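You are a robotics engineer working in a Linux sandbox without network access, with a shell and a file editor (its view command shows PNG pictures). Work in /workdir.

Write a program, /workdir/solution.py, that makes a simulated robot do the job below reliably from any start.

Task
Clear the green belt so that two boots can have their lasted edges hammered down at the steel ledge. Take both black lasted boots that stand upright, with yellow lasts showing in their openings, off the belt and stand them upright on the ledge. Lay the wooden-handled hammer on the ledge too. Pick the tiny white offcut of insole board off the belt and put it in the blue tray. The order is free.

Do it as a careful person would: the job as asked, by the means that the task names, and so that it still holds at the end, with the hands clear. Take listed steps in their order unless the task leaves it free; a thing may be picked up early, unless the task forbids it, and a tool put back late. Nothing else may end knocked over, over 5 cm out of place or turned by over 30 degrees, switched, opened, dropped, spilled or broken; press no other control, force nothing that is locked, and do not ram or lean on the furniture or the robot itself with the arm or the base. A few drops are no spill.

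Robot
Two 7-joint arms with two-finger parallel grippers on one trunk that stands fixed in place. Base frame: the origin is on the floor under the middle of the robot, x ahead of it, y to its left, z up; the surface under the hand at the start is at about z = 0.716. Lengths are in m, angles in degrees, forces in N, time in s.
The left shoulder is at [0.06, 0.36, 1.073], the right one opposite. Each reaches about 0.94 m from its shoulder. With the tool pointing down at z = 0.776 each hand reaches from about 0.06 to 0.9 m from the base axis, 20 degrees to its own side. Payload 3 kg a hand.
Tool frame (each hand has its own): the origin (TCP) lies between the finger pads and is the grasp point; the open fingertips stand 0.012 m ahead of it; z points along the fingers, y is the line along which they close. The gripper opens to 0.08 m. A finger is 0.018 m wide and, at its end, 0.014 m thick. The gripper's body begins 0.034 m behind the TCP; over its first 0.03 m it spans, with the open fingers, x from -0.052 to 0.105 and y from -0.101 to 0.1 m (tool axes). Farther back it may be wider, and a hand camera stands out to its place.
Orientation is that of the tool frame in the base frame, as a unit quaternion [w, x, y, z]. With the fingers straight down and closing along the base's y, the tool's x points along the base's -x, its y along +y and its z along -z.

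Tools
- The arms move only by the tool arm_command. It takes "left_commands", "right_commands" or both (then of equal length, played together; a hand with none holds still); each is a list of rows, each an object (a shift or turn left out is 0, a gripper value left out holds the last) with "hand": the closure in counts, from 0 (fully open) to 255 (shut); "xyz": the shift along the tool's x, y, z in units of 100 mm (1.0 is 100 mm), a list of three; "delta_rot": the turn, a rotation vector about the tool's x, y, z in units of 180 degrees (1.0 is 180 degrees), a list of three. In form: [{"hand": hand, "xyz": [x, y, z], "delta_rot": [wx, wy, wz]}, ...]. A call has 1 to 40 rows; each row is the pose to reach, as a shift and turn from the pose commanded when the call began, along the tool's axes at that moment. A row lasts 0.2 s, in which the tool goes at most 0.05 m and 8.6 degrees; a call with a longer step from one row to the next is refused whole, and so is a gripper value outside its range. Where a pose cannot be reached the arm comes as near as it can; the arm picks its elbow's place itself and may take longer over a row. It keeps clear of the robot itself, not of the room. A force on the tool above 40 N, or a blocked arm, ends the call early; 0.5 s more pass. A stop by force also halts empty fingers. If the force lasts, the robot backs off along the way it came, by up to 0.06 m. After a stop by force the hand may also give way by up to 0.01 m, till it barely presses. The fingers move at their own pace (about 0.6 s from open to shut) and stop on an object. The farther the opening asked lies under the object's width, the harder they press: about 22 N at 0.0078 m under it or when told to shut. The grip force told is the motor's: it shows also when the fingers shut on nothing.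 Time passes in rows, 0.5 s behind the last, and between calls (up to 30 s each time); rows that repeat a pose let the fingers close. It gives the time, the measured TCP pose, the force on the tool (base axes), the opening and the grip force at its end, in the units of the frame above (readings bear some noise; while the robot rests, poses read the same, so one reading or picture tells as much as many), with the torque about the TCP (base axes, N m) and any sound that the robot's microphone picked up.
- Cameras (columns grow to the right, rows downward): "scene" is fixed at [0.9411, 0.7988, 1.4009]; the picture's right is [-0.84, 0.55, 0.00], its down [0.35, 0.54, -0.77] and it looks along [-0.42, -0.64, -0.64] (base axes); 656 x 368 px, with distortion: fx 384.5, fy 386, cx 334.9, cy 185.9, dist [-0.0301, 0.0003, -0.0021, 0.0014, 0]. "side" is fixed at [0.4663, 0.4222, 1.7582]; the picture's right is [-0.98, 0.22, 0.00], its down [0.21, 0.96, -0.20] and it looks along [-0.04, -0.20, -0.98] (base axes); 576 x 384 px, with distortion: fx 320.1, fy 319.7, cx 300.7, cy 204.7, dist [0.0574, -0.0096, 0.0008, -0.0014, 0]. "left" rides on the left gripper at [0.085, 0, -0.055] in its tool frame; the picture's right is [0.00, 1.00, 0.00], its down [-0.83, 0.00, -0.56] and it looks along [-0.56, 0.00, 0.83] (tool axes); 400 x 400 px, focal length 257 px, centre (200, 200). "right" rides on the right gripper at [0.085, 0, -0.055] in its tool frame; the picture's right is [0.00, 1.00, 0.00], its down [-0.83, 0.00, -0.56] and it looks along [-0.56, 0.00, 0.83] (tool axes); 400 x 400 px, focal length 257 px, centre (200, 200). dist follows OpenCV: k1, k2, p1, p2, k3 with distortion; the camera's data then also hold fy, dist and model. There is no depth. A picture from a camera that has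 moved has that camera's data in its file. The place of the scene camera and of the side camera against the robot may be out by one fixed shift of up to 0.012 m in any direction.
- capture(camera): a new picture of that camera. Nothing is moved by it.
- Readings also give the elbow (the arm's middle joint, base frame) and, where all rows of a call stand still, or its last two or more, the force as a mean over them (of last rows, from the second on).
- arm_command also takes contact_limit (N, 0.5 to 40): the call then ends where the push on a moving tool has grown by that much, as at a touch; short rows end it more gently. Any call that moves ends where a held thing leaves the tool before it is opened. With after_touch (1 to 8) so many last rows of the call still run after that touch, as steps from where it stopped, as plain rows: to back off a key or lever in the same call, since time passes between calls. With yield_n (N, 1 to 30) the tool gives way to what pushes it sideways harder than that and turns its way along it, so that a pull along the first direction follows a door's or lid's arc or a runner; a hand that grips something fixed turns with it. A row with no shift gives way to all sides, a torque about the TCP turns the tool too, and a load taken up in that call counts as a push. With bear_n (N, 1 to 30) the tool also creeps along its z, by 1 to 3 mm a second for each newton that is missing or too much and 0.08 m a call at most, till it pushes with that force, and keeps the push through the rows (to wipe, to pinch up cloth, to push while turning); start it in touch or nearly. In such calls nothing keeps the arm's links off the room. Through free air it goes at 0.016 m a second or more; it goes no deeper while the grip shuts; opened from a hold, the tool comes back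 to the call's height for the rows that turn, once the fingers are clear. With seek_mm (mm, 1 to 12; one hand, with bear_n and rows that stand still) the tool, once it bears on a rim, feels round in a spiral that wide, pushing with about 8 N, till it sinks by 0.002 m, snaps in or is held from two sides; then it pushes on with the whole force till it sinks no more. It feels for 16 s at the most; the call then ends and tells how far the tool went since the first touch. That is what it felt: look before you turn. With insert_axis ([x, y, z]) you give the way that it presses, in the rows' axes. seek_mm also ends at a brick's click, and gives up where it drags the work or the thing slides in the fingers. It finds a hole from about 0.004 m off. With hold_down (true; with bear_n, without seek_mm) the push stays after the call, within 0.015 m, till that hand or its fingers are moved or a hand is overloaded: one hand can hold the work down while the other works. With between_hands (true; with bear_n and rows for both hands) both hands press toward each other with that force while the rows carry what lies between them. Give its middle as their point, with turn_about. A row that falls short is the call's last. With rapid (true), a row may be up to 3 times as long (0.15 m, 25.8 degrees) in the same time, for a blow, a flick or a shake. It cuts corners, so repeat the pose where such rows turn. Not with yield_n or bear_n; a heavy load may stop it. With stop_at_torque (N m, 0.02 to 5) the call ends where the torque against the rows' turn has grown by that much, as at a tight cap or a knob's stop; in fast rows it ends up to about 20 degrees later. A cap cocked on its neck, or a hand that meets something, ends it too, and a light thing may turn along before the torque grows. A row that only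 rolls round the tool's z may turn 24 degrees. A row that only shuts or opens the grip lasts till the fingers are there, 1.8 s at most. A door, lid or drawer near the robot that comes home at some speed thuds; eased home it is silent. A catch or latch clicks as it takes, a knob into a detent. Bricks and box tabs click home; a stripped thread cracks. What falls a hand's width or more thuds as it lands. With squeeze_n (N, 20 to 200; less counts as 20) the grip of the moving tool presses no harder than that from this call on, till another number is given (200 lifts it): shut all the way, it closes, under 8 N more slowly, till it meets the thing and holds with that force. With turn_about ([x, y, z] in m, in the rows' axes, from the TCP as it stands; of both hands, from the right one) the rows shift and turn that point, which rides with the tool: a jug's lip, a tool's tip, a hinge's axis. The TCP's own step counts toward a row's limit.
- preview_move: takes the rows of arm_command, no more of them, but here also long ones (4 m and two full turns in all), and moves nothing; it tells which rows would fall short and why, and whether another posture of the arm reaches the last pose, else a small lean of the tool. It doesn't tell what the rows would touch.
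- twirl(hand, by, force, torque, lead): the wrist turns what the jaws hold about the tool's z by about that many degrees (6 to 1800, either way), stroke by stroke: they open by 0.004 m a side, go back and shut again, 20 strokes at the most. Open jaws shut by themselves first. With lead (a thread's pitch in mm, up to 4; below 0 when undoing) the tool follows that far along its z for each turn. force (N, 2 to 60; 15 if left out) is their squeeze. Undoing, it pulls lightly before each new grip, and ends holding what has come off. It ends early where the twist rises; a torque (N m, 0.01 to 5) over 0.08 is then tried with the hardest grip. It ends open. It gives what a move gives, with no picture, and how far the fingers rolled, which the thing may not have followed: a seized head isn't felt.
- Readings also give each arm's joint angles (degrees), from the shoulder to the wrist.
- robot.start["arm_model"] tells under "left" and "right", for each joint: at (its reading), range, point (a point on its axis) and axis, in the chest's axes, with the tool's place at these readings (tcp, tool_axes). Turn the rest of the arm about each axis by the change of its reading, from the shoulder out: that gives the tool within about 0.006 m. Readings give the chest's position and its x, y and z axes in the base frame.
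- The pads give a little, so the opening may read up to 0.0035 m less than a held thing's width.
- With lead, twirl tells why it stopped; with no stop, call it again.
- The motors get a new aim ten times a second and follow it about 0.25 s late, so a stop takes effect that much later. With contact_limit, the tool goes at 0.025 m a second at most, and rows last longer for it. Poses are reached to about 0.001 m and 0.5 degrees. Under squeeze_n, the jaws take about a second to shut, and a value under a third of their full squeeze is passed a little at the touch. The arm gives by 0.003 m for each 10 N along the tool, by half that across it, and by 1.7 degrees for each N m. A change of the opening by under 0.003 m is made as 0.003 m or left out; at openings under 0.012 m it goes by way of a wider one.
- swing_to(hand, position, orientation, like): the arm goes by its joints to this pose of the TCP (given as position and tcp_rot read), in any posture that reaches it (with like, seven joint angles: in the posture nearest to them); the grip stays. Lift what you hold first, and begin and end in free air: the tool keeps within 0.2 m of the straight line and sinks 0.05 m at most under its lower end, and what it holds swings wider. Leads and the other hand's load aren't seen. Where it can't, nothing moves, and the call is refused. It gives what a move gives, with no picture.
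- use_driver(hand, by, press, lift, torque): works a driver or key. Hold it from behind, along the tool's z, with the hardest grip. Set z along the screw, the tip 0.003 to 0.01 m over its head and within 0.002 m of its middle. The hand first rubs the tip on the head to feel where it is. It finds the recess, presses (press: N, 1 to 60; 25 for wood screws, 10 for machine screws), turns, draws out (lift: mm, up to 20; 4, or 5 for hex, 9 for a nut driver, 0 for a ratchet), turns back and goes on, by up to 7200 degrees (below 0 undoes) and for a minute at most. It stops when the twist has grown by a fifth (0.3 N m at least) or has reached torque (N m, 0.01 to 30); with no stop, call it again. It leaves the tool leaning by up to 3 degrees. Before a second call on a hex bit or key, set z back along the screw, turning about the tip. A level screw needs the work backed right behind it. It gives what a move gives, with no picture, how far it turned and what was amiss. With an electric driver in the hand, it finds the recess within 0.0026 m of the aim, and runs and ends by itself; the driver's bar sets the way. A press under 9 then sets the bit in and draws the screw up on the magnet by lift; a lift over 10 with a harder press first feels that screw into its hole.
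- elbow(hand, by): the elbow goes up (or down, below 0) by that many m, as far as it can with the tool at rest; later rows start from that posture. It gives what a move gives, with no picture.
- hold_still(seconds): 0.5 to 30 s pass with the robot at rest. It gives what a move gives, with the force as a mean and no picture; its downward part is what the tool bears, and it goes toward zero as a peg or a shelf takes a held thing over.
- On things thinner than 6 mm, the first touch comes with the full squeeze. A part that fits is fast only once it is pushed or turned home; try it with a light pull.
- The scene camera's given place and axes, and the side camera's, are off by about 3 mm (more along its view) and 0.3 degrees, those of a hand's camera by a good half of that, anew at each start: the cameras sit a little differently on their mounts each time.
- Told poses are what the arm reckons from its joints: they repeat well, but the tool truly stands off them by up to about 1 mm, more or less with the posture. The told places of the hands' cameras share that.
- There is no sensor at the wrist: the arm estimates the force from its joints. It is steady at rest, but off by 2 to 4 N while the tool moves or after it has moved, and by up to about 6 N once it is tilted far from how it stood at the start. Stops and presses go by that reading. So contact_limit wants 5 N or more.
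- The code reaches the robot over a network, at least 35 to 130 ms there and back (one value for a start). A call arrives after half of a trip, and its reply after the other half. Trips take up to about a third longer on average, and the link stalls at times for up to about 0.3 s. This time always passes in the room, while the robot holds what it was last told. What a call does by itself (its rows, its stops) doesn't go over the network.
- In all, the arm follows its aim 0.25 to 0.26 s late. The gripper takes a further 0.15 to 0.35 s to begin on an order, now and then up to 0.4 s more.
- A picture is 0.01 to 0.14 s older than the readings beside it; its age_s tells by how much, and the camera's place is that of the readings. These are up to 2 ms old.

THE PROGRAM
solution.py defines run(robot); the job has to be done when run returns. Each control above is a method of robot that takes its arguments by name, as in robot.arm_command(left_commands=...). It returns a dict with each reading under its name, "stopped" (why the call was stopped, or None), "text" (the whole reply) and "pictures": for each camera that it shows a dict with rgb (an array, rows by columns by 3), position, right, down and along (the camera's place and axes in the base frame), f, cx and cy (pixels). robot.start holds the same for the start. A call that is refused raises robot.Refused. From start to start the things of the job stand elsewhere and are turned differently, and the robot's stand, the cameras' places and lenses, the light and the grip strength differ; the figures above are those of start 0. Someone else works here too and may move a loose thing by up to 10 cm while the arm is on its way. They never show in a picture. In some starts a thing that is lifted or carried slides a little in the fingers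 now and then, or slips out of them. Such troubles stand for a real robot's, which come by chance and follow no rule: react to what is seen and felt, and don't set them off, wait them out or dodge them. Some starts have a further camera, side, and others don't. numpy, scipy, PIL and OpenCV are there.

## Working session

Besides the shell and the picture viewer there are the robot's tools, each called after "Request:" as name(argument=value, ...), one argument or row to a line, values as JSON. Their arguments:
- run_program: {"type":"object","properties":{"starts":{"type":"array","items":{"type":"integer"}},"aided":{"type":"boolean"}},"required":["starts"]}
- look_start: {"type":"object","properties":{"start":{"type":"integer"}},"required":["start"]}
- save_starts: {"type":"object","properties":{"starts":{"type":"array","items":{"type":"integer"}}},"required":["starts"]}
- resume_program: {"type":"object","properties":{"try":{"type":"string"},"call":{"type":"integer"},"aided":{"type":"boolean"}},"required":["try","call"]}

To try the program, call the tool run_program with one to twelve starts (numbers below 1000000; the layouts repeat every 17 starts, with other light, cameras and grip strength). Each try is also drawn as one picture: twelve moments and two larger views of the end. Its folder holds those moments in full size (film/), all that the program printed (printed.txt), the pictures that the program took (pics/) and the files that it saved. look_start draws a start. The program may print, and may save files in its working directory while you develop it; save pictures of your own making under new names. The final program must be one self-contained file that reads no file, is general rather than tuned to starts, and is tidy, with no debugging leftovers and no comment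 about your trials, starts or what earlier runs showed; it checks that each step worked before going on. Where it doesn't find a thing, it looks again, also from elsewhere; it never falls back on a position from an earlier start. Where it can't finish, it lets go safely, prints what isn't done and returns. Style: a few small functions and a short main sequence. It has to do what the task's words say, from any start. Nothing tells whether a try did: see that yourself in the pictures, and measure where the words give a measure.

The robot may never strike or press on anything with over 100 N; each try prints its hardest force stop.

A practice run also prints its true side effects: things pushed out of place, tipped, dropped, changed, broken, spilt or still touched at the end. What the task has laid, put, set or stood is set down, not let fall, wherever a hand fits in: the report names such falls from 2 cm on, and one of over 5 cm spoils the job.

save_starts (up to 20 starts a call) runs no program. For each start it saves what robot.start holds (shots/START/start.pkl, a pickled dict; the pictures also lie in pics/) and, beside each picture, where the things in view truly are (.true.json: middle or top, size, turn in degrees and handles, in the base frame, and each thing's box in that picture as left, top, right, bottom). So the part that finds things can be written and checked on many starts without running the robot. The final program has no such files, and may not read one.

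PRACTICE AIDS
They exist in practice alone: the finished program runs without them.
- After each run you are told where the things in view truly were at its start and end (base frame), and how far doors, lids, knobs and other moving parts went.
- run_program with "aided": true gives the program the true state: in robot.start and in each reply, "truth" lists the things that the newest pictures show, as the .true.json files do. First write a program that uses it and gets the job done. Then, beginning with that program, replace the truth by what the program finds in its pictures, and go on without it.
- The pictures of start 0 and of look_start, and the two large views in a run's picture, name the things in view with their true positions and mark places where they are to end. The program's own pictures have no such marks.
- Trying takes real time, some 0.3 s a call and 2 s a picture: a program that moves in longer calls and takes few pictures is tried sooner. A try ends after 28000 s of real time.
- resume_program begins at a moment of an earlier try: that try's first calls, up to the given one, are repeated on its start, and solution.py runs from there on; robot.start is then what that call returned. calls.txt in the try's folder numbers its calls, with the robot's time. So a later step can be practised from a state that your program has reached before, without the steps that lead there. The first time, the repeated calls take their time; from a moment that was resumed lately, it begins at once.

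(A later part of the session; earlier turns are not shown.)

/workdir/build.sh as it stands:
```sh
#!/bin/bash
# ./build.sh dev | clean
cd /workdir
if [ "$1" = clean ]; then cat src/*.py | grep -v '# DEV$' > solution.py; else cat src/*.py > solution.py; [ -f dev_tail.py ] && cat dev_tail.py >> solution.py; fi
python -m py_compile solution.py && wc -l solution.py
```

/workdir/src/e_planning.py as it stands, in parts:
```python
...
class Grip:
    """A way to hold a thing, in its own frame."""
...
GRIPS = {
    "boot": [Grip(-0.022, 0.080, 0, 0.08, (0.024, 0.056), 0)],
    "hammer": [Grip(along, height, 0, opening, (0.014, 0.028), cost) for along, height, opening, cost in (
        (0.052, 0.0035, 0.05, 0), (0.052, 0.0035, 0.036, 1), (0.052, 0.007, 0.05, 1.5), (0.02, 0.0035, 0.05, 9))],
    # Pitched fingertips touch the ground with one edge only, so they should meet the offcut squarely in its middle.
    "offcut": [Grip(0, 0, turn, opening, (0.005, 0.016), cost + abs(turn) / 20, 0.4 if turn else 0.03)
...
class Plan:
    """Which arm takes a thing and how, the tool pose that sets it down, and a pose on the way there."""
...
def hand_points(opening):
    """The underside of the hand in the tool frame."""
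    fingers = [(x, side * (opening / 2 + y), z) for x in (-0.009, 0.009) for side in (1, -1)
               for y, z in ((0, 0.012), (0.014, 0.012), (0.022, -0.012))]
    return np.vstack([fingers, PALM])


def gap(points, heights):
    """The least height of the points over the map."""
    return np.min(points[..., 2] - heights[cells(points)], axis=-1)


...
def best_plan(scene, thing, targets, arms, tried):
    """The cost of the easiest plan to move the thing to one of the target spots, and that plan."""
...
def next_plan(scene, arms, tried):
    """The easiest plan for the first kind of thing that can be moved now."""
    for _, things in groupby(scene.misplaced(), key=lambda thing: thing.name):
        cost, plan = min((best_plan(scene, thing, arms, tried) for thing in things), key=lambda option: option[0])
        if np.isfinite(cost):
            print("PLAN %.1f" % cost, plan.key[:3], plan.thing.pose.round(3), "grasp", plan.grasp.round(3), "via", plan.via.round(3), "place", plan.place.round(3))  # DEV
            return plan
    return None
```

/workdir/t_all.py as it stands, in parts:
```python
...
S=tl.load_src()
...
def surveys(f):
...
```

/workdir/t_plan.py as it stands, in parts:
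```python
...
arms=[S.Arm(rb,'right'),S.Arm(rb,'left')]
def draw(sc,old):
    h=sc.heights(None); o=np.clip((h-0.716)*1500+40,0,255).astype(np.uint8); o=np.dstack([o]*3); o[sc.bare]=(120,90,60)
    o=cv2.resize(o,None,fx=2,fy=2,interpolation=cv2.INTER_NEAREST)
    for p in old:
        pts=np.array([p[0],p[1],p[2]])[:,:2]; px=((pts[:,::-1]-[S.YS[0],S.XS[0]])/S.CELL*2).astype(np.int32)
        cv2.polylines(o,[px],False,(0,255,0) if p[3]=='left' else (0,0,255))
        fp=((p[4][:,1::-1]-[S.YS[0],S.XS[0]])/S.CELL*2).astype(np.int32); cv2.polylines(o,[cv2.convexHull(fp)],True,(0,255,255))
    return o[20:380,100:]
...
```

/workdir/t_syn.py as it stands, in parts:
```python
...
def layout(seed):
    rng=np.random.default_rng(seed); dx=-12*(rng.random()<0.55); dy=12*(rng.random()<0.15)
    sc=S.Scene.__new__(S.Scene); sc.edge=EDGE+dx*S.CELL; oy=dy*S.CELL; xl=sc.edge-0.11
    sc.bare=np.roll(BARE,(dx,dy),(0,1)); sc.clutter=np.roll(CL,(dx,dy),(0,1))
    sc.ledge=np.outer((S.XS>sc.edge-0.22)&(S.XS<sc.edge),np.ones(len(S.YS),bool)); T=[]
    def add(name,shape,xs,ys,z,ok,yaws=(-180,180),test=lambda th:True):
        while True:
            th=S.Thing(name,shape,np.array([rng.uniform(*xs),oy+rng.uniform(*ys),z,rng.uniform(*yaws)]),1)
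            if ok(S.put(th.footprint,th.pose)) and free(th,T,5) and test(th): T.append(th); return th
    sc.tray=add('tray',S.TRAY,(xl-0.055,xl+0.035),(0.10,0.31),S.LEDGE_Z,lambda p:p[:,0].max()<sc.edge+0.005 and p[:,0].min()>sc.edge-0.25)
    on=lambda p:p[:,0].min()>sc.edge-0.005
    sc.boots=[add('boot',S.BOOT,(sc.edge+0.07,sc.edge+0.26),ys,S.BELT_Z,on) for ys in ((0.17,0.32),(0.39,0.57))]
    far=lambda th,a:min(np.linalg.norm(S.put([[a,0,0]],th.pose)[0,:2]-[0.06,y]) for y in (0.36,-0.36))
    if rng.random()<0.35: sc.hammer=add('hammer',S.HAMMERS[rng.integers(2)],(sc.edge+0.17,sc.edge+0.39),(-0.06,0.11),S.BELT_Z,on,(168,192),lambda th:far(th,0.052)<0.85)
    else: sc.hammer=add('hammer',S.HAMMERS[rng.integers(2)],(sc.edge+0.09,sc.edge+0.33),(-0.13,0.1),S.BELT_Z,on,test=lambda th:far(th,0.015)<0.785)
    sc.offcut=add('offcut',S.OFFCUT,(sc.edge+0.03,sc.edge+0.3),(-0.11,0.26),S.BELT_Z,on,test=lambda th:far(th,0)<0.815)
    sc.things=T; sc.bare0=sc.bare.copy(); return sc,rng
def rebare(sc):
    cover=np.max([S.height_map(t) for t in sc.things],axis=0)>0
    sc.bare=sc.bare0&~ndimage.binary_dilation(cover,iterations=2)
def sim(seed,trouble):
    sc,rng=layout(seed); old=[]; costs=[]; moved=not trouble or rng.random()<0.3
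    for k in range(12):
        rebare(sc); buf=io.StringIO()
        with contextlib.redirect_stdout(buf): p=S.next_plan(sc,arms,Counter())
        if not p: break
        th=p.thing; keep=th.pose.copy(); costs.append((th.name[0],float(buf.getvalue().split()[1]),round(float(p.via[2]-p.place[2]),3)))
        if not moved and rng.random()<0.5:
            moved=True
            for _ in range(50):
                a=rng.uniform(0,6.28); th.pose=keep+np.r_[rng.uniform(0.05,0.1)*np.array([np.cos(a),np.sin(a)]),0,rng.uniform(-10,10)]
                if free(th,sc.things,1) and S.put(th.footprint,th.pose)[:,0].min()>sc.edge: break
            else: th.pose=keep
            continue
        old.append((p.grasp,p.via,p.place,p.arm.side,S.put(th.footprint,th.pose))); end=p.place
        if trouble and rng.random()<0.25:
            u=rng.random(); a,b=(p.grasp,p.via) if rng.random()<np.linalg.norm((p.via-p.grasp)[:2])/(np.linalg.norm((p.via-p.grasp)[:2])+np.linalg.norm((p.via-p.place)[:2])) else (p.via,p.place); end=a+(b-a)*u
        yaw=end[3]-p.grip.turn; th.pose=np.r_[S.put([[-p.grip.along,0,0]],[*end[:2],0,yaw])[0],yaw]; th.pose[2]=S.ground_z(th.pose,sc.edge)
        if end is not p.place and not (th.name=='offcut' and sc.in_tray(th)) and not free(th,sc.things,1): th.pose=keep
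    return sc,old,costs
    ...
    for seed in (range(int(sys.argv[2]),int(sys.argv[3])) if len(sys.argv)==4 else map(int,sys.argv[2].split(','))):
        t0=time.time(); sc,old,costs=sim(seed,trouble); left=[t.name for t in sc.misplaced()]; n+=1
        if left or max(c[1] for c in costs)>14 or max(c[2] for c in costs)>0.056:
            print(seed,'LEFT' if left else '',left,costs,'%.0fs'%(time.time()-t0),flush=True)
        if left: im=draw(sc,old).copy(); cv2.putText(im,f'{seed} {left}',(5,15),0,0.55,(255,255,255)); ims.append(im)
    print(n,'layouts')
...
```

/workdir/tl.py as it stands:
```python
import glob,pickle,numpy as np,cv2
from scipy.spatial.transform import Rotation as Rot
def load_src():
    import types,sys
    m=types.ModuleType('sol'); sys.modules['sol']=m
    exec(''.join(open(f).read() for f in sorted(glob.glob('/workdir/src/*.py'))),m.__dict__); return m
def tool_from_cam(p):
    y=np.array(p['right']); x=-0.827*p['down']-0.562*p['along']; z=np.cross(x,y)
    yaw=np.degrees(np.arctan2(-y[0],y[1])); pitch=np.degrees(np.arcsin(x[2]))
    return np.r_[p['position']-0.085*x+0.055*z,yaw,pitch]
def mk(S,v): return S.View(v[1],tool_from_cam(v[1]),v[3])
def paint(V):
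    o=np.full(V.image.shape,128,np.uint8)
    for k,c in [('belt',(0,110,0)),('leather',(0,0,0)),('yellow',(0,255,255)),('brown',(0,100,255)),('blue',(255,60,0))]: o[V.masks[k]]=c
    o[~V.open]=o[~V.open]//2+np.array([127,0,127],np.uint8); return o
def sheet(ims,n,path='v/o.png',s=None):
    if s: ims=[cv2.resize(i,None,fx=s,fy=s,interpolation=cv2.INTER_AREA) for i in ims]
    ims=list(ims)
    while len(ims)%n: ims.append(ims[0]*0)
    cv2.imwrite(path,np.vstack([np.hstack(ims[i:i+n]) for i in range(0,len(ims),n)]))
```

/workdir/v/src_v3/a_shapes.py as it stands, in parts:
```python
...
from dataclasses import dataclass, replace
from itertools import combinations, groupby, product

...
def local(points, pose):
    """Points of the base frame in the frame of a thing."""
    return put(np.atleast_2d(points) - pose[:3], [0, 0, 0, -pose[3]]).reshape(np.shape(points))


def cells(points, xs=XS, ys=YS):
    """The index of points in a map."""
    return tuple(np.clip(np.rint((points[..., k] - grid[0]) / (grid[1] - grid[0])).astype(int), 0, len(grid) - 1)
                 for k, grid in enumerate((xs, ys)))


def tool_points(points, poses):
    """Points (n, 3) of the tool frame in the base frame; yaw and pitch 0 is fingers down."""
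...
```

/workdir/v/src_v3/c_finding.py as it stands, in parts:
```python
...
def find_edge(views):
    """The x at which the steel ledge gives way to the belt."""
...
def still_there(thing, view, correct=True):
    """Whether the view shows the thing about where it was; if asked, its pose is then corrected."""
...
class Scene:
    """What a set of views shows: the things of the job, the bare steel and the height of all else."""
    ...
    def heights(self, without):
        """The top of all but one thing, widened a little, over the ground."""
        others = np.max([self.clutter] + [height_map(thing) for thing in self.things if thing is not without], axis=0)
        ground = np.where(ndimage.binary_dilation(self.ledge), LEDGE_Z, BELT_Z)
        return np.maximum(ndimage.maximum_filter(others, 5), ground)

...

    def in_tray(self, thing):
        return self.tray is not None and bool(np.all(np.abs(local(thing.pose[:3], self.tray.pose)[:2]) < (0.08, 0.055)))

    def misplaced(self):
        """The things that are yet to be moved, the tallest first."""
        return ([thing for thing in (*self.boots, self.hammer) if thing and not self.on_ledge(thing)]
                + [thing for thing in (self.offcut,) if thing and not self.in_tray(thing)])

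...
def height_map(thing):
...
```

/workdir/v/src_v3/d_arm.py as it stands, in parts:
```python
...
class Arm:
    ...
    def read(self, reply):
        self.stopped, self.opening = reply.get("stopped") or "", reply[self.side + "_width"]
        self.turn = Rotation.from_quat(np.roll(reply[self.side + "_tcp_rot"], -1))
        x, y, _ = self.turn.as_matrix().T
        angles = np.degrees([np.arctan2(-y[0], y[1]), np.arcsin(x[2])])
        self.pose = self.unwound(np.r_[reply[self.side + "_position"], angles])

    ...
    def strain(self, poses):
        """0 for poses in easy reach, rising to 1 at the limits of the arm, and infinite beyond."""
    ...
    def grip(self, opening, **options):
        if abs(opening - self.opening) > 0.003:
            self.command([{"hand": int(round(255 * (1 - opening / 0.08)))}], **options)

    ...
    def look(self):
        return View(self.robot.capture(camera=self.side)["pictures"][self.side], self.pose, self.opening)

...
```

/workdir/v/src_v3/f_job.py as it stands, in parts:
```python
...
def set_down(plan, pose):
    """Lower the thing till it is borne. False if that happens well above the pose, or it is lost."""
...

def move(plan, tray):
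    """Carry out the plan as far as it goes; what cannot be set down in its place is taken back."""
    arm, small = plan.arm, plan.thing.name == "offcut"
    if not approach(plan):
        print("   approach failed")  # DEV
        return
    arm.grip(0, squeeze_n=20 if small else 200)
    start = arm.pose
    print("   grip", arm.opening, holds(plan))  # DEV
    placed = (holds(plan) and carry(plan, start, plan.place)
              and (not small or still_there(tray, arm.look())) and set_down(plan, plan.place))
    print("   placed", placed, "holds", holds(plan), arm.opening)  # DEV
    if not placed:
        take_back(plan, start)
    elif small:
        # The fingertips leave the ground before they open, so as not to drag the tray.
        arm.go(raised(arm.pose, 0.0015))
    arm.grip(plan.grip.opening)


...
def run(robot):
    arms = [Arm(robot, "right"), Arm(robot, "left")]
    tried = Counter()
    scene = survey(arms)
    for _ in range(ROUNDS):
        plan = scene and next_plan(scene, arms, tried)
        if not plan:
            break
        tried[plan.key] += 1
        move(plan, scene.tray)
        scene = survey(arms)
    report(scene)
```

```bash
cd /workdir; python - <<'E'
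def edit(p,*pairs):
    s=open(p).read()
    for a,b in pairs:
        assert s.count(a)==1,a
        s=s.replace(a,b)
    open(p,'w').write(s)
edit('src/e_planning.py',('''    """The easiest plan for the first kind of thing that can be moved now."""
    for _, things in groupby(scene.misplaced(), key=lambda thing: thing.name):
        cost, plan = min((best_plan(scene, thing, arms, tried) for thing in things), key=lambda option: option[0])
        if np.isfinite(cost):
''','''    """The easiest plan for the first kind of thing that can go to its goal now or, failing that, to the other arm."""
    for targets, name in product((goal_spots, relay_spots), GRIPS):
        options = [best_plan(scene, thing, targets, arms, tried) for thing in scene.misplaced() if thing.name == name]
        cost, plan = min(options, key=lambda option: option[0], default=(np.inf, None))
        if np.isfinite(cost):
'''),('print("PLAN %.1f" % cost,','print("PLAN %.1f" % cost, targets.__name__,'))
edit('src/a_shapes.py',('combinations, groupby, product','combinations, product'))
edit('src/c_finding.py',('''    def in_tray(self, thing):
        return self.tray is not None and bool(np.all(np.abs(local(thing.pose[:3], self.tray.pose)[:2]) < (0.08, 0.055)))''','''    def in_tray(self, pose):
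        return self.tray is not None and bool(np.all(np.abs(local(pose[:3], self.tray.pose)[:2]) < (0.08, 0.055)))'''),
 ('not self.in_tray(thing)','not self.in_tray(thing.pose)'),('"""The things that are yet to be moved, the tallest first."""','"""The things that are yet to be moved."""'))
edit('src/f_job.py',('def move(plan, tray):','def move(plan, scene):'),('move(plan, scene.tray)','move(plan, scene)'),
 ('''              and (not small or still_there(tray, arm.look())) and set_down(plan, plan.place))''',
  '''              and (not scene.in_tray(plan.place) or still_there(scene.tray, arm.look())) and set_down(plan, plan.place))'''))
edit('t_syn.py',("sc.in_tray(th)","sc.in_tray(th.pose)"),("costs.append((th.name[0],","costs.append((th.name[0]+'R'*('relay' in buf.getvalue()),"),
 ("(xl-0.055,xl+0.035),(0.10,0.31)","(xl-0.06,xl+0.035),(float(os.environ.get('TY',0.10)),0.32)"),("(-0.11,0.26),S.BELT_Z","(float(os.environ.get('OY',-0.11)),0.3),S.BELT_Z"),
 ("if left or max","if left or any('R' in c[0] for c in costs) or max"))
E
cat > t_132.py <<'E'
import tl,pickle,numpy as np,cv2,sys
from collections import Counter
from t_plan import S,arms,draw
from t_all import surveys
V=list(surveys('runs/038_start132/views.pkl'))[-1][1]; vs=[tl.mk(S,v) for v in V]; sc=S.Scene(vs,S.find_edge(vs))
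S.next_plan(sc,arms,Counter())
sc.tray.pose[:2]+=[-0.02,0.03]
p=S.next_plan(sc,arms,Counter())
th=sc.offcut; yaw=p.place[3]-p.grip.turn; th.pose=np.r_[p.place[:2],S.BELT_Z,yaw]
p=S.next_plan(sc,arms,Counter())
E
python t_132.py; awk 'length>120 && !/# DEV/' src/*.py
```

```text
PLAN 1.4 relay_spots ('offcut', 'left', Grip(along=0, tip_height=0, turn=180, opening=0.032, held_width=(0.005, 0.016), cost=0.0, pitch_cost=0.03, pitch=0)) [   0.747    0.25     0.716 -151.409] grasp [ 0.747  0.25   0.728 28.591  0.   ] via [ 0.747  0.25   0.743 28.591  0.   ] place [ 0.597  0.     0.728 20.     0.   ]
PLAN 1.4 relay_spots ('offcut', 'left', Grip(along=0, tip_height=0, turn=180, opening=0.032, held_width=(0.005, 0.016), cost=0.0, pitch_cost=0.03, pitch=0)) [   0.747    0.25     0.716 -151.409] grasp [ 0.747  0.25   0.728 28.591  0.   ] via [ 0.747  0.25   0.743 28.591  0.   ] place [ 0.597  0.     0.728 20.     0.   ]
PLAN 5.2 goal_spots ('offcut', 'right', Grip(along=0, tip_height=0, turn=180, opening=0.032, held_width=(0.005, 0.016), cost=0.0, pitch_cost=0.03, pitch=0)) [   0.597    0.       0.716 -160.   ] grasp [ 0.597  0.     0.728 20.     0.   ] via [ 0.441  0.081  0.781 20.     0.   ] place [ 0.284  0.302  0.737 20.     0.   ]
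```

```bash
cd /workdir; export OMP_NUM_THREADS=1 OPENBLAS_NUM_THREADS=1; (TY=0.25 OY=0.1 timeout 560 python t_syn.py 0 1000 1040 > v/s0.txt 2>&1 &) ; TY=0.25 OY=0.1 timeout 560 python t_syn.py 1 1040 1070 > v/s1.txt 2>&1; sleep 5; cat v/s0.txt v/s1.txt
```

```text
1001  [] [('b', 5.5, 0.038), ('b', 10.9, 0.073), ('h', 6.0, 0.03), ('o', 2.7, 0.043)] 4s
1021  [] [('b', 5.9, 0.038), ('b', 11.5, 0.038), ('h', 18.5, 0.081), ('o', 5.7, 0.042)] 3s
1022  [] [('b', 5.3, 0.038), ('b', 13.8, 0.038), ('h', 15.5, 0.03), ('o', 4.7, 0.042)] 3s
1023  [] [('b', 5.4, 0.038), ('b', 15.0, 0.038), ('h', 4.4, 0.03), ('o', 3.3, 0.043)] 3s
1033  [] [('b', 5.1, 0.038), ('b', 14.4, 0.038), ('h', 25.2, 0.108), ('o', 2.9, 0.043)] 2s
1038  [] [('b', 5.8, 0.038), ('b', 12.0, 0.038), ('h', 14.4, 0.03), ('o', 7.4, 0.042)] 3s
40 layouts
1040  [] [('b', 4.5, 0.038), ('b', 14.1, 0.038), ('b', 14.0, 0.038), ('h', 9.1, 0.03), ('o', 2.9, 0.043)] 5s
1045  [] [('b', 4.9, 0.038), ('b', 4.9, 0.038), ('b', 4.6, 0.038), ('b', 10.4, 0.073), ('h', 2.5, 0.03), ('o', 3.0, 0.043)] 7s
1055  [] [('b', 5.5, 0.038), ('b', 14.2, 0.038), ('h', 12.4, 0.065), ('o', 3.5, 0.043)] 3s
1056  [] [('b', 5.5, 0.038), ('b', 5.6, 0.038), ('b', 16.0, 0.059), ('b', 15.3, 0.073), ('b', 15.3, 0.073), ('b', 15.3, 0.073), ('h', 2.4, 0.03), ('h', 2.3, 0.03), ('o', 4.2, 0.043)] 6s
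30 layouts
```

```bash
cd /workdir; export OMP_NUM_THREADS=1 OPENBLAS_NUM_THREADS=1; cat > t_132b.py <<'E'
import tl,pickle,numpy as np,cv2,sys
from collections import Counter
from t_plan import S,arms,draw
from t_all import surveys
V=list(surveys('runs/038_start132/views.pkl'))[-1][1]; vs=[tl.mk(S,v) for v in V]; sc=S.Scene(vs,S.find_edge(vs))
print('with boots',S.best_plan(sc,sc.offcut,S.goal_spots,arms,Counter())[0])
sc.things=[t for t in sc.things if t.name!='boot']
c,p=S.best_plan(sc,sc.offcut,S.goal_spots,arms,Counter()); print('without',c,p and p.place)
E
python t_132b.py; (TY=0.25 OY=0.1 timeout 540 python t_syn.py 0 1100 1250 > v/s0.txt 2>&1 &) ; timeout 540 python t_syn.py 1 1300 1400 > v/s1.txt 2>&1; sleep 20; grep -E "LEFT|R'|layouts" v/s0.txt v/s1.txt
```

```text
with boots inf
without 7.996640592750255 [  0.31627602   0.27232806   0.73969383 -20.          18.        ]
v/s0.txt:150 layouts
v/s1.txt:1331 LEFT ['offcut'] [('b', 5.0, 0.038), ('b', 4.9, 0.038), ('b', 4.9, 0.039), ('h', 2.5, 0.03), ('o', 5.1, 0.045)] 4s
v/s1.txt:1341 LEFT ['offcut'] [('b', 6.0, 0.038), ('b', 6.2, 0.038), ('b', 7.4, 0.038), ('h', 4.6, 0.03), ('o', 3.8, 0.043)] 5s
v/s1.txt:100 layouts
```

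```bash
cd /workdir; ./build.sh dev
```

```text
872 solution.py
```

Request:
resume_program(
  try="runs/037_start132",
  call=125,
  aided=true,
)

```text
start 132: the program ran to its end; ended at 367 s after 76 calls; force stops 0; side effects: none; picture: runs/039_start132/film.png
truly, at the start (base frame, m): insole offcut middle [0.748, 0.244, 0.717], turned -152.0 degrees; scrap tray middle [0.305, 0.294, 0.738], turned -86.0 degrees; shoe hammer middle [0.646, -0.059, 0.729], turned 134.0 degrees; steel ledge top [0.357, 0.15, 0.72], turned 0.0 degrees; lasted boot middle [0.56, 0.277, 0.779], turned 109.0 degrees; lasted boot middle [0.604, 0.504, 0.779], turned -22.0 degrees; line lamp switch middle [0.067, 0.536, 1.2], turned to 12.0 degrees (shut -12.0, open 12.0); flask cap middle [0.202, 0.522, 0.636], turned 0.0 degrees; lasting pincers middle [0.304, -0.086, 0.728], turned -97.0 degrees; green pincer handle middle [0.28, -0.076, 0.728], turned to 12.9 degrees (shut 0.0, open 32.0)
truly, at the end (base frame, m): insole offcut middle [0.304, 0.296, 0.726], turned -160.0 degrees; scrap tray middle [0.305, 0.295, 0.738], turned -86.0 degrees; shoe hammer middle [0.393, 0.023, 0.733], turned 100.0 degrees; steel ledge top [0.357, 0.15, 0.72], turned 0.0 degrees; lasted boot middle [0.36, 0.65, 0.783], turned 121.0 degrees; lasted boot middle [0.409, 0.421, 0.783], turned 90.0 degrees; outer ball margin of the first open boot middle [0.297, -0.403, 0.799], turned to 72.0 degrees (shut 0.0, open 125.0); half-lasted boot middle [0.38, -0.381, 0.755], turned -89.0 degrees; outer heel margin of the first open boot middle [0.296, -0.33, 0.79], turned to 72.0 degrees (shut 0.0, open 125.0); line lamp switch middle [0.067, 0.536, 1.2], turned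 to 12.0 degrees (shut -12.0, open 12.0)
truly, parts that move: line lamp switch turns from -12 (shut) to 12 (open) degrees: 12 at the start, 12 to 12 on the way, 12 at the end; green pincer handle turns from 0 (shut) to 32 (open) degrees: 12.9 at the start, 12.9 to 12.9 on the way, 12.9 at the end; outer ball margin of the first open boot turns from 0 (shut) to 125 (open) degrees: 72 at the start, 72 to 72 on the way, 72 at the end; outer heel margin of the first open boot turns from 0 (shut) to 125 (open) degrees: 72 at the start, 72 to 72 on the way, 72 at the end
      ~ boot [0.36, 0.65, 0.783] 121.0 0
      ~ boot [0.409, 0.421, 0.783] 90.0 0
['Done.'] t 367.4 elbow y max 0.3711 j4 max 134.8
```

```bash
cd /workdir; cut -c1-330 runs/039_start132/log.txt
```

```text
SCENE 0.466 boot [ 0.408  0.424  0.72  89.4  ] boot [  0.362   0.651   0.72  120.   ] hammer [ 0.401  0.029  0.72  99.84 ] tray [ 0.304  0.296  0.72  93.09 ] offcut [   0.747    0.248    0.716 -151.865]
PLAN 1.4 relay_spots ('offcut', 'left', Grip(along=0, tip_height=0, turn=0, opening=0.032, held_width=(0.005, 0.016), cost=0.0, pitch_cost=0.03, pitch=0)) [   0.747    0.248    0.716 -151.865] grasp [   0.747    0.248    0.728 -151.865    0.   ] via [   0.672    0.124    0.743 -155.932    0.   ] place [   0.596    0.       0.728
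   grip 0.0091 True
   set [-0.      0.0004  0.0003  0.1488 -0.1328]
   placed True holds True 0.0091
      ~ insole offcut [0.599, 0.002, 0.717] -160.0 0
SCENE 0.467 boot [ 0.408  0.424  0.72  89.19 ] boot [  0.362   0.65    0.72  120.45 ] hammer [  0.401   0.029   0.72  100.099] tray [ 0.303  0.297  0.72  92.19 ] offcut [   0.599    0.006    0.716 -159.706]
PLAN 4.3 goal_spots ('offcut', 'right', Grip(along=0, tip_height=0, turn=180, opening=0.032, held_width=(0.005, 0.016), cost=0.0, pitch_cost=0.03, pitch=0)) [   0.599    0.006    0.716 -159.706] grasp [ 0.599  0.006  0.728 20.294  0.   ] via [ 0.303  0.227  0.781 20.     0.   ] place [ 0.303  0.297  0.737 20.     0.   ]
   grip 0.0091 True
      ~ insole offcut [0.303, 0.296, 0.771] -160.0 1
   set [ 0.0006  0.001   0.0002 -0.0769  0.1327]
   placed True holds True 0.0091
      ~ insole offcut [0.304, 0.296, 0.726] -160.0 1
SCENE 0.467 boot [ 0.409  0.424  0.72  89.07 ] boot [  0.361   0.651   0.72  119.73 ] hammer [ 0.4    0.028  0.72  99.982] tray [ 0.303  0.297  0.72  93.3  ] offcut [   0.301    0.303    0.72  -159.249]
Done.
```

View /workdir/runs/039_start132/film.png

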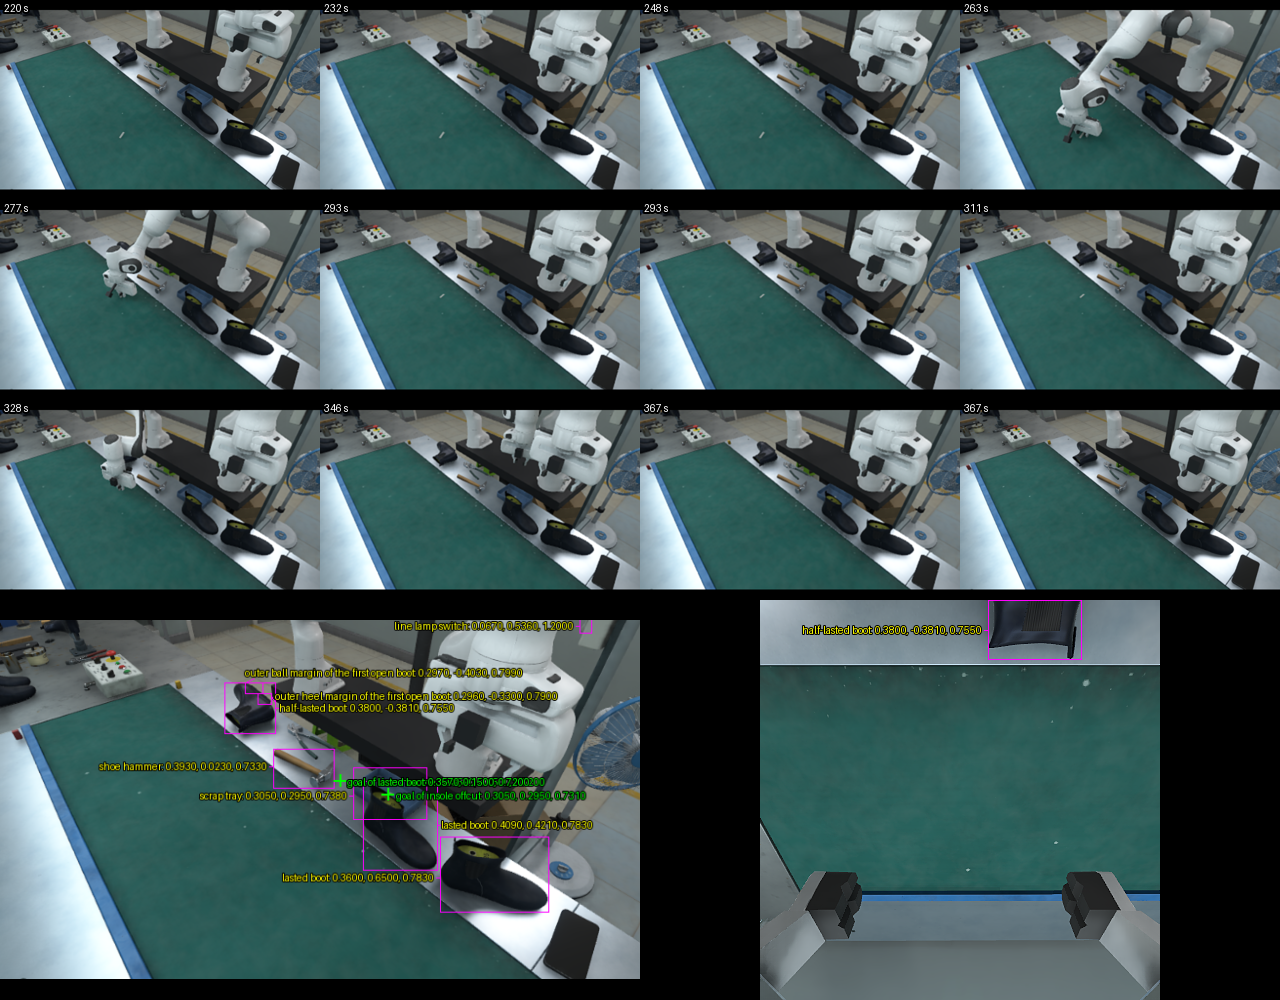

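```bash
cd /workdir; export OMP_NUM_THREADS=1 OPENBLAS_NUM_THREADS=1; python - <<'E'
s=open('t_syn.py').read()
s=s.replace("dx=-12*(rng.random()<0.55); dy=12*(rng.random()<0.15)","dx=-12*(rng.random()<0.55 or 'TX' in os.environ); dy=12*(rng.random()<0.15)")
s=s.replace("(xl-0.06,xl+0.035)","(xl-0.06,xl+float(os.environ.get('TX',0.035)))").replace("(sc.edge+0.03,sc.edge+0.3),(float","(sc.edge+float(os.environ.get('OX',0.03)),sc.edge+0.3),(float")
open('t_syn.py','w').write(s)
E
export TX=-0.035 TY=0.28 OY=0.18 OX=0.22; (timeout 540 python t_syn.py 0 2000 2110 > v/s0.txt 2>&1 &) ; timeout 540 python t_syn.py 0 2200 2310 > v/s1.txt 2>&1; sleep 15; grep -E "LEFT|R'|layouts" v/s0.txt v/s1.txt
```

```text
(no output)
```

```bash
cd /workdir; wc v/s0.txt v/s1.txt; head -5 v/s0.txt v/s1.txt; ps aux | grep t_syn | head
```

```text
  1  15  89 v/s0.txt
  3  45 268 v/s1.txt
  4  60 357 total
==> v/s0.txt <==
2006  [] [('b', 5.3, 0.038), ('b', 14.1, 0.038), ('h', 6.7, 0.03), ('o', 9.3, 0.044)] 4s

==> v/s1.txt <==
2203  [] [('b', 5.6, 0.038), ('b', 16.9, 0.038), ('h', 8.4, 0.03), ('o', 6.8, 0.041)] 4s
2210  [] [('b', 11.5, 0.146), ('b', 13.8, 0.038), ('h', 5.0, 0.03), ('o', 9.4, 0.063)] 3s
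2236  [] [('b', 6.1, 0.038), ('b', 14.4, 0.038), ('h', 4.6, 0.03), ('o', 8.2, 0.043)] 4s
agent     7660  0.0  0.0   4320  2664 ?        S    07:25   0:00 grep t_syn
```

```bash
cd /workdir; export OMP_NUM_THREADS=1 OPENBLAS_NUM_THREADS=1; python - <<'E'
s=open('t_syn.py').read()
s=s.replace("        while True:\n            th=S.Thing","        for _ in range(300):\n            th=S.Thing").replace("T.append(th); return th\n","T.append(th); return th\n        raise OverflowError\n")
s=s.replace("t0=time.time(); sc,old,costs=sim(seed,trouble); left","t0=time.time()\n        try: sc,old,costs=sim(seed,trouble)\n        except OverflowError: print(seed,'skipped',flush=True); continue\n        left")
open('t_syn.py','w').write(s)
E
export TX=-0.035 TY=0.28 OY=0.18 OX=0.22; (timeout 520 python t_syn.py 0 2000 2100 > v/s0.txt 2>&1 &) ; timeout 520 python t_syn.py 0 2200 2300 > v/s1.txt 2>&1; sleep 25; grep -E "LEFT|R'|layouts|skipped" v/s0.txt v/s1.txt
```

```text
v/s0.txt:2014 skipped
v/s0.txt:2034 LEFT ['boot', 'boot'] [('h', 3.6, 0.03), ('o', 11.5, 0.046)] 3s
v/s0.txt:2045  [] [('b', 5.1, 0.038), ('b', 13.1, 0.038), ('h', 11.9, 0.03), ('oR', 1.3, 0.015), ('o', 4.5, 0.043)] 6s
v/s0.txt:2050 skipped
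v/s0.txt:2066 skipped
v/s0.txt:2099  [] [('b', 5.1, 0.038), ('b', 13.3, 0.038), ('h', 7.4, 0.03), ('oR', 1.3, 0.015), ('o', 5.0, 0.043)] 4s
v/s0.txt:97 layouts
v/s1.txt:2212 skipped
v/s1.txt:2225 skipped
v/s1.txt:2255 skipped
v/s1.txt:2263 skipped
v/s1.txt:96 layouts
```

```bash
cd /workdir; export TX=-0.035 TY=0.28 OY=0.18 OX=0.22; cat > t_2034.py <<'E'
import t_syn,numpy as np,cv2
from dataclasses import replace
from scipy import ndimage
from t_plan import S,arms,draw
sc,_=t_syn.layout(2034); t_syn.rebare(sc)
for th in sc.boots:
    print(th.pose.round(3)); H=sc.heights(without=th); own=ndimage.maximum_filter(S.height_map(th),5)
    for arm in arms[1:]:
      for f in (0,180):
        for p in S.PITCHES:
            g=replace(S.GRIPS['boot'][0],turn=f,pitch=p); gp=S.Plan(arm,th,g,None).grasp
            st=np.max([arm.strain(gp+[0,0,u,0,0]) for u in (0,0.06,0.13,0.2)])
            pts=S.tool_points(S.hand_points(0.08),gp); tops=np.where(H>0.717,0.716+1.06*(H-0.716),0); d=pts[:,2]-tops[S.cells(pts)]
            print('  ',f,p,'strain %.2f'%st,'fingers %.4f palm %.4f own %.4f'%(d[:12].min(),d[12:].min(),S.gap(S.tool_points(S.PALM,gp),own)))
cv2.imwrite('v/o.png',draw(sc,[]))
E
python t_2034.py
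```

```text
[  0.65    0.303   0.716 -26.787]
   0 0 strain 0.00 fingers -0.0147 palm -0.0086 own -0.0010
   0 -10 strain 0.00 fingers -0.0151 palm -0.0068 own -0.0151
   0 10 strain 0.00 fingers -0.0120 palm -0.0123 own 0.0136
   0 -18 strain 0.00 fingers -0.0159 palm -0.0188 own -0.0271
   0 18 strain 0.00 fingers -0.0130 palm -0.0162 own 0.0122
   0 26 strain 0.00 fingers -0.0107 palm -0.0208 own 0.0100
   0 34 strain 0.00 fingers 0.0114 palm -0.0156 own 0.0070
   180 0 strain inf fingers -0.0147 palm -0.0086 own 0.0140
   180 -10 strain inf fingers -0.0120 palm -0.0130 own 0.0129
   180 10 strain inf fingers -0.0151 palm -0.0025 own 0.0070
   180 -18 strain inf fingers -0.0130 palm -0.0174 own 0.0111
   180 18 strain inf fingers -0.0159 palm -0.0061 own 0.0006
   180 26 strain inf fingers -0.0171 palm -0.0132 own -0.0064
   180 34 strain inf fingers -0.0188 palm -0.0207 own -0.0140
[  0.598   0.44    0.716 148.164]
   0 0 strain inf fingers 0.0499 palm -0.0086 own -0.0010
   0 -10 strain inf fingers 0.0051 palm -0.0068 own -0.0151
   0 10 strain inf fingers 0.0527 palm -0.0091 own 0.0136
   0 -18 strain inf fingers 0.0042 palm -0.0188 own -0.0271
   0 18 strain inf fingers 0.0543 palm -0.0104 own 0.0122
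   0 26 strain inf fingers 0.0936 palm -0.0126 own 0.0100
   0 34 strain inf fingers 0.0941 palm -0.0156 own 0.0070
   180 0 strain 0.00 fingers 0.0499 palm -0.0086 own 0.0140
   180 -10 strain 0.00 fingers 0.0527 palm -0.0097 own 0.0129
   180 10 strain 0.00 fingers 0.0051 palm -0.0058 own 0.0070
   180 -18 strain 0.00 fingers 0.0543 palm -0.0116 own 0.0111
   180 18 strain 0.00 fingers 0.0042 palm -0.0061 own 0.0006
   180 26 strain 0.00 fingers 0.0030 palm -0.0132 own -0.0064
   180 34 strain 0.00 fingers 0.0013 palm -0.0207 own -0.0140
```

View /workdir/v/o.png

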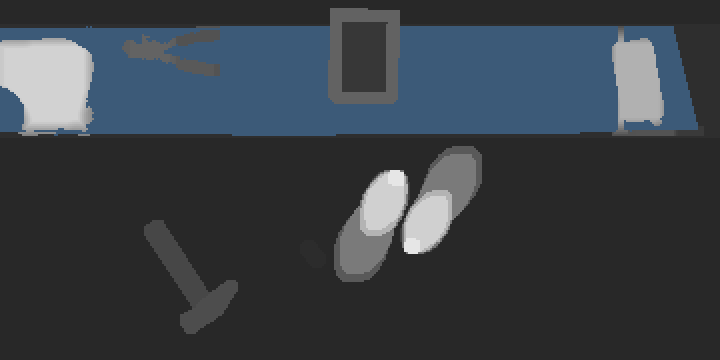

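```bash
cd /workdir; python - <<'E'
p='src/e_planning.py'; s=open(p).read()
a='''    "boot": [Grip(-0.022, 0.080, 0, 0.08, (0.024, 0.056), 0)],
'''
assert a in s
s=s.replace(a,'''    "boot": [Grip(-0.022, height, 0, opening, (0.024, 0.056), cost)
             for height, opening, cost in ((0.080, 0.08, 0), (0.088, 0.062, 7))],
''')
open(p,'w').write(s)
E
TX=-0.035 TY=0.28 OY=0.18 OX=0.22 python - <<'E'
import t_syn
sc,old,costs=t_syn.sim(2034,0); print([t.name for t in sc.misplaced()],costs)
E
./build.sh dev; cat >> solution.py <<'E'
GRIPS["boot"] = GRIPS["boot"][1:]
ROUNDS = 3
E
```

```text
[] [('b', 12.8, 0.038), ('b', 8.0, 0.038), ('h', 3.6, 0.03), ('o', 6.9, 0.041)]
873 solution.py
```

Request:
run_program(
  starts=[132,115,107,133],
  aided=true,
)

```text
start 132: the program ran to its end; ended at 187 s after 108 calls; force stops 0; side effects: none; picture: runs/040_start132/film.png
truly, at the start (base frame, m): insole offcut middle [0.748, 0.244, 0.717], turned -152.0 degrees; scrap tray middle [0.305, 0.294, 0.738], turned -86.0 degrees; shoe hammer middle [0.646, -0.059, 0.729], turned 134.0 degrees; steel ledge top [0.357, 0.15, 0.72], turned 0.0 degrees; lasted boot middle [0.56, 0.277, 0.779], turned 109.0 degrees; lasted boot middle [0.604, 0.504, 0.779], turned -22.0 degrees; line lamp switch middle [0.067, 0.536, 1.2], turned to 12.0 degrees (shut -12.0, open 12.0); flask cap middle [0.202, 0.522, 0.636], turned 0.0 degrees; lasting pincers middle [0.304, -0.086, 0.728], turned -97.0 degrees; green pincer handle middle [0.28, -0.076, 0.728], turned to 12.9 degrees (shut 0.0, open 32.0)
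truly, at the end (base frame, m): insole offcut middle [0.748, 0.244, 0.717], turned -152.0 degrees; scrap tray middle [0.305, 0.294, 0.738], turned -86.0 degrees; shoe hammer middle [0.362, 0.057, 0.733], turned 120.0 degrees; steel ledge top [0.357, 0.15, 0.72], turned 0.0 degrees; lasted boot middle [0.367, 0.66, 0.783], turned 120.0 degrees; lasted boot middle [0.367, 0.482, 0.783], turned -60.0 degrees; outer ball margin of the first open boot middle [0.297, -0.403, 0.799], turned to 72.0 degrees (shut 0.0, open 125.0); half-lasted boot middle [0.38, -0.381, 0.755], turned -89.0 degrees; outer heel margin of the first open boot middle [0.296, -0.33, 0.79], turned to 72.0 degrees (shut 0.0, open 125.0); line lamp switch middle [0.067, 0.536, 1.2], turned to 12.0 degrees (shut -12.0, open 12.0)
truly, parts that move: line lamp switch turns from -12 (shut) to 12 (open) degrees: 12 at the start, 12 to 12 on the way, 12 at the end; green pincer handle turns from 0 (shut) to 32 (open) degrees: 12.9 at the start, 12.9 to 12.9 on the way, 12.9 at the end; outer heel margin of the first open boot turns from 0 (shut) to 125 (open) degrees: 72 at the start, 72 to 72 on the way, 72 at the end; outer ball margin of the first open boot turns from 0 (shut) to 125 (open) degrees: 72 at the start, 72 to 72 on the way, 72 at the end
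      ~ boot [0.56, 0.277, 0.779] 109.0 0
      ~ boot [0.604, 0.504, 0.779] -22.0 0
['Not done: offcut not in place'] t 187.1 elbow y max 0.4221 j4 max 164.7

start 115: the program ran to its end; ended at 159 s after 98 calls; force stops 0; side effects: none; picture: runs/040_start115/film.png
truly, at the start (base frame, m): insole offcut middle [0.748, 0.244, 0.717], turned -152.0 degrees; scrap tray middle [0.305, 0.294, 0.738], turned -86.0 degrees; shoe hammer middle [0.646, -0.059, 0.729], turned 134.0 degrees; steel ledge top [0.357, 0.15, 0.72], turned 0.0 degrees; lasted boot middle [0.56, 0.277, 0.779], turned 109.0 degrees; lasted boot middle [0.604, 0.504, 0.779], turned -22.0 degrees; lasting pincers middle [0.304, -0.086, 0.728], turned -97.0 degrees; green pincer handle middle [0.28, -0.076, 0.728], turned to 12.9 degrees (shut 0.0, open 32.0); line lamp switch middle [0.067, 0.536, 1.2], turned to 12.0 degrees (shut -12.0, open 12.0); flask cap middle [0.202, 0.522, 0.636], turned 0.0 degrees
truly, at the end (base frame, m): insole offcut middle [0.748, 0.244, 0.717], turned -152.0 degrees; scrap tray middle [0.305, 0.294, 0.738], turned -86.0 degrees; shoe hammer middle [0.646, -0.059, 0.729], turned 134.0 degrees; steel ledge top [0.357, 0.15, 0.72], turned 0.0 degrees; lasted boot middle [0.368, 0.65, 0.783], turned 121.0 degrees; lasted boot middle [0.361, 0.486, 0.783], turned -60.0 degrees; outer ball margin of the first open boot middle [0.297, -0.403, 0.799], turned to 72.0 degrees (shut 0.0, open 125.0); half-lasted boot middle [0.38, -0.381, 0.755], turned -89.0 degrees; outer heel margin of the first open boot middle [0.296, -0.33, 0.79], turned to 72.0 degrees (shut 0.0, open 125.0); line lamp switch middle [0.067, 0.536, 1.2], turned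 to 12.0 degrees (shut -12.0, open 12.0)
truly, parts that move: green pincer handle turns from 0 (shut) to 32 (open) degrees: 12.9 at the start, 12.9 to 12.9 on the way, 12.9 at the end; line lamp switch turns from -12 (shut) to 12 (open) degrees: 12 at the start, 12 to 12 on the way, 12 at the end; outer heel margin of the first open boot turns from 0 (shut) to 125 (open) degrees: 72 at the start, 72 to 72 on the way, 72 at the end; outer ball margin of the first open boot turns from 0 (shut) to 125 (open) degrees: 72 at the start, 72 to 72 on the way, 72 at the end
      ~ boot [0.56, 0.277, 0.779] 109.0 0
      ~ boot [0.604, 0.504, 0.779] -22.0 0
['Not done: hammer not in place, offcut not in place'] t 159.1 elbow y max 0.424 j4 max 167.6

start 107: the program ran to its end; ended at 162 s after 98 calls; force stops 0; side effects: none; picture: runs/040_start107/film.png
truly, at the start (base frame, m): insole offcut middle [0.498, 0.081, 0.717], turned -76.0 degrees; scrap tray middle [0.339, 0.166, 0.739], turned 122.0 degrees; shoe hammer middle [0.729, -0.097, 0.729], turned 123.0 degrees; steel ledge top [0.357, 0.15, 0.72], turned 0.0 degrees; lasted boot middle [0.577, 0.28, 0.779], turned -169.0 degrees; lasted boot middle [0.632, 0.47, 0.779], turned 29.0 degrees; line lamp switch middle [0.067, 0.536, 1.2], turned to 12.0 degrees (shut -12.0, open 12.0); lasting pincers middle [0.304, -0.086, 0.728], turned -97.0 degrees
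truly, at the end (base frame, m): insole offcut middle [0.498, 0.081, 0.717], turned -76.0 degrees; scrap tray middle [0.339, 0.166, 0.739], turned 122.0 degrees; shoe hammer middle [0.729, -0.097, 0.729], turned 123.0 degrees; steel ledge top [0.357, 0.15, 0.72], turned 0.0 degrees; lasted boot middle [0.361, 0.417, 0.783], turned -128.0 degrees; lasted boot middle [0.391, 0.646, 0.783], turned 101.0 degrees; outer ball margin of the first open boot middle [0.297, -0.403, 0.799], turned to 72.0 degrees (shut 0.0, open 125.0); half-lasted boot middle [0.38, -0.381, 0.755], turned -89.0 degrees; outer heel margin of the first open boot middle [0.296, -0.33, 0.79], turned to 72.0 degrees (shut 0.0, open 125.0)
truly, parts that move: line lamp switch turns from -12 (shut) to 12 (open) degrees: 12 at the start, 12 to 12 on the way, 12 at the end; outer heel margin of the first open boot turns from 0 (shut) to 125 (open) degrees: 72 at the start, 72 to 72 on the way, 72 at the end; outer ball margin of the first open boot turns from 0 (shut) to 125 (open) degrees: 72 at the start, 72 to 72 on the way, 72 at the end
      ~ boot [0.577, 0.28, 0.779] -169.0 0
      ~ boot [0.632, 0.47, 0.779] 29.0 0
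['Not done: hammer not in place, offcut not in place'] t 162.5 elbow y max 0.4131 j4 max 164.7

start 133: the program ran to its end; ended at 177 s after 110 calls; force stops 0; side effects: none; picture: runs/040_start133/film.png
truly, at the start (base frame, m): insole offcut middle [0.58, 0.0, 0.717], turned -32.0 degrees; scrap tray middle [0.338, 0.229, 0.739], turned -44.0 degrees; shoe hammer middle [0.758, 0.12, 0.729], turned -175.0 degrees; steel ledge top [0.357, 0.2, 0.72], turned 0.0 degrees; lasted boot middle [0.554, 0.331, 0.779], turned -88.0 degrees; lasted boot middle [0.543, 0.607, 0.779], turned 123.0 degrees; lasting pincers middle [0.304, -0.036, 0.728], turned -97.0 degrees; green pincer handle middle [0.28, -0.026, 0.728], turned to 12.9 degrees (shut 0.0, open 32.0); line lamp switch middle [0.067, 0.586, 1.2], turned to 12.0 degrees (shut -12.0, open 12.0); outer heel margin of the first open boot middle [0.296, -0.28, 0.79], turned to 72.0 degrees (shut 0.0, open 125.0)
truly, at the end (base frame, m): insole offcut middle [0.58, 0.0, 0.717], turned -32.0 degrees; scrap tray middle [0.338, 0.229, 0.739], turned -44.0 degrees; shoe hammer middle [0.394, -0.081, 0.733], turned -100.0 degrees; steel ledge top [0.357, 0.2, 0.72], turned 0.0 degrees; lasted boot middle [0.401, 0.415, 0.783], turned -89.0 degrees; lasted boot middle [0.364, 0.661, 0.783], turned 120.0 degrees; outer ball margin of the first open boot middle [0.297, -0.353, 0.799], turned to 72.0 degrees (shut 0.0, open 125.0); half-lasted boot middle [0.38, -0.331, 0.755], turned -89.0 degrees; outer heel margin of the first open boot middle [0.296, -0.28, 0.79], turned to 72.0 degrees (shut 0.0, open 125.0)
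truly, parts that move: green pincer handle turns from 0 (shut) to 32 (open) degrees: 12.9 at the start, 12.9 to 12.9 on the way, 12.9 at the end; line lamp switch turns from -12 (shut) to 12 (open) degrees: 12 at the start, 12 to 12 on the way, 12 at the end; outer heel margin of the first open boot turns from 0 (shut) to 125 (open) degrees: 72 at the start, 72 to 72 on the way, 72 at the end; outer ball margin of the first open boot turns from 0 (shut) to 125 (open) degrees: 72 at the start, 72 to 72 on the way, 72 at the end
      ~ boot [0.554, 0.331, 0.779] -88.0 0
      ~ boot [0.543, 0.607, 0.779] 123.0 0
['Not done: offcut not in place'] t 177.2 elbow y max 0.4271 j4 max 165.7
```

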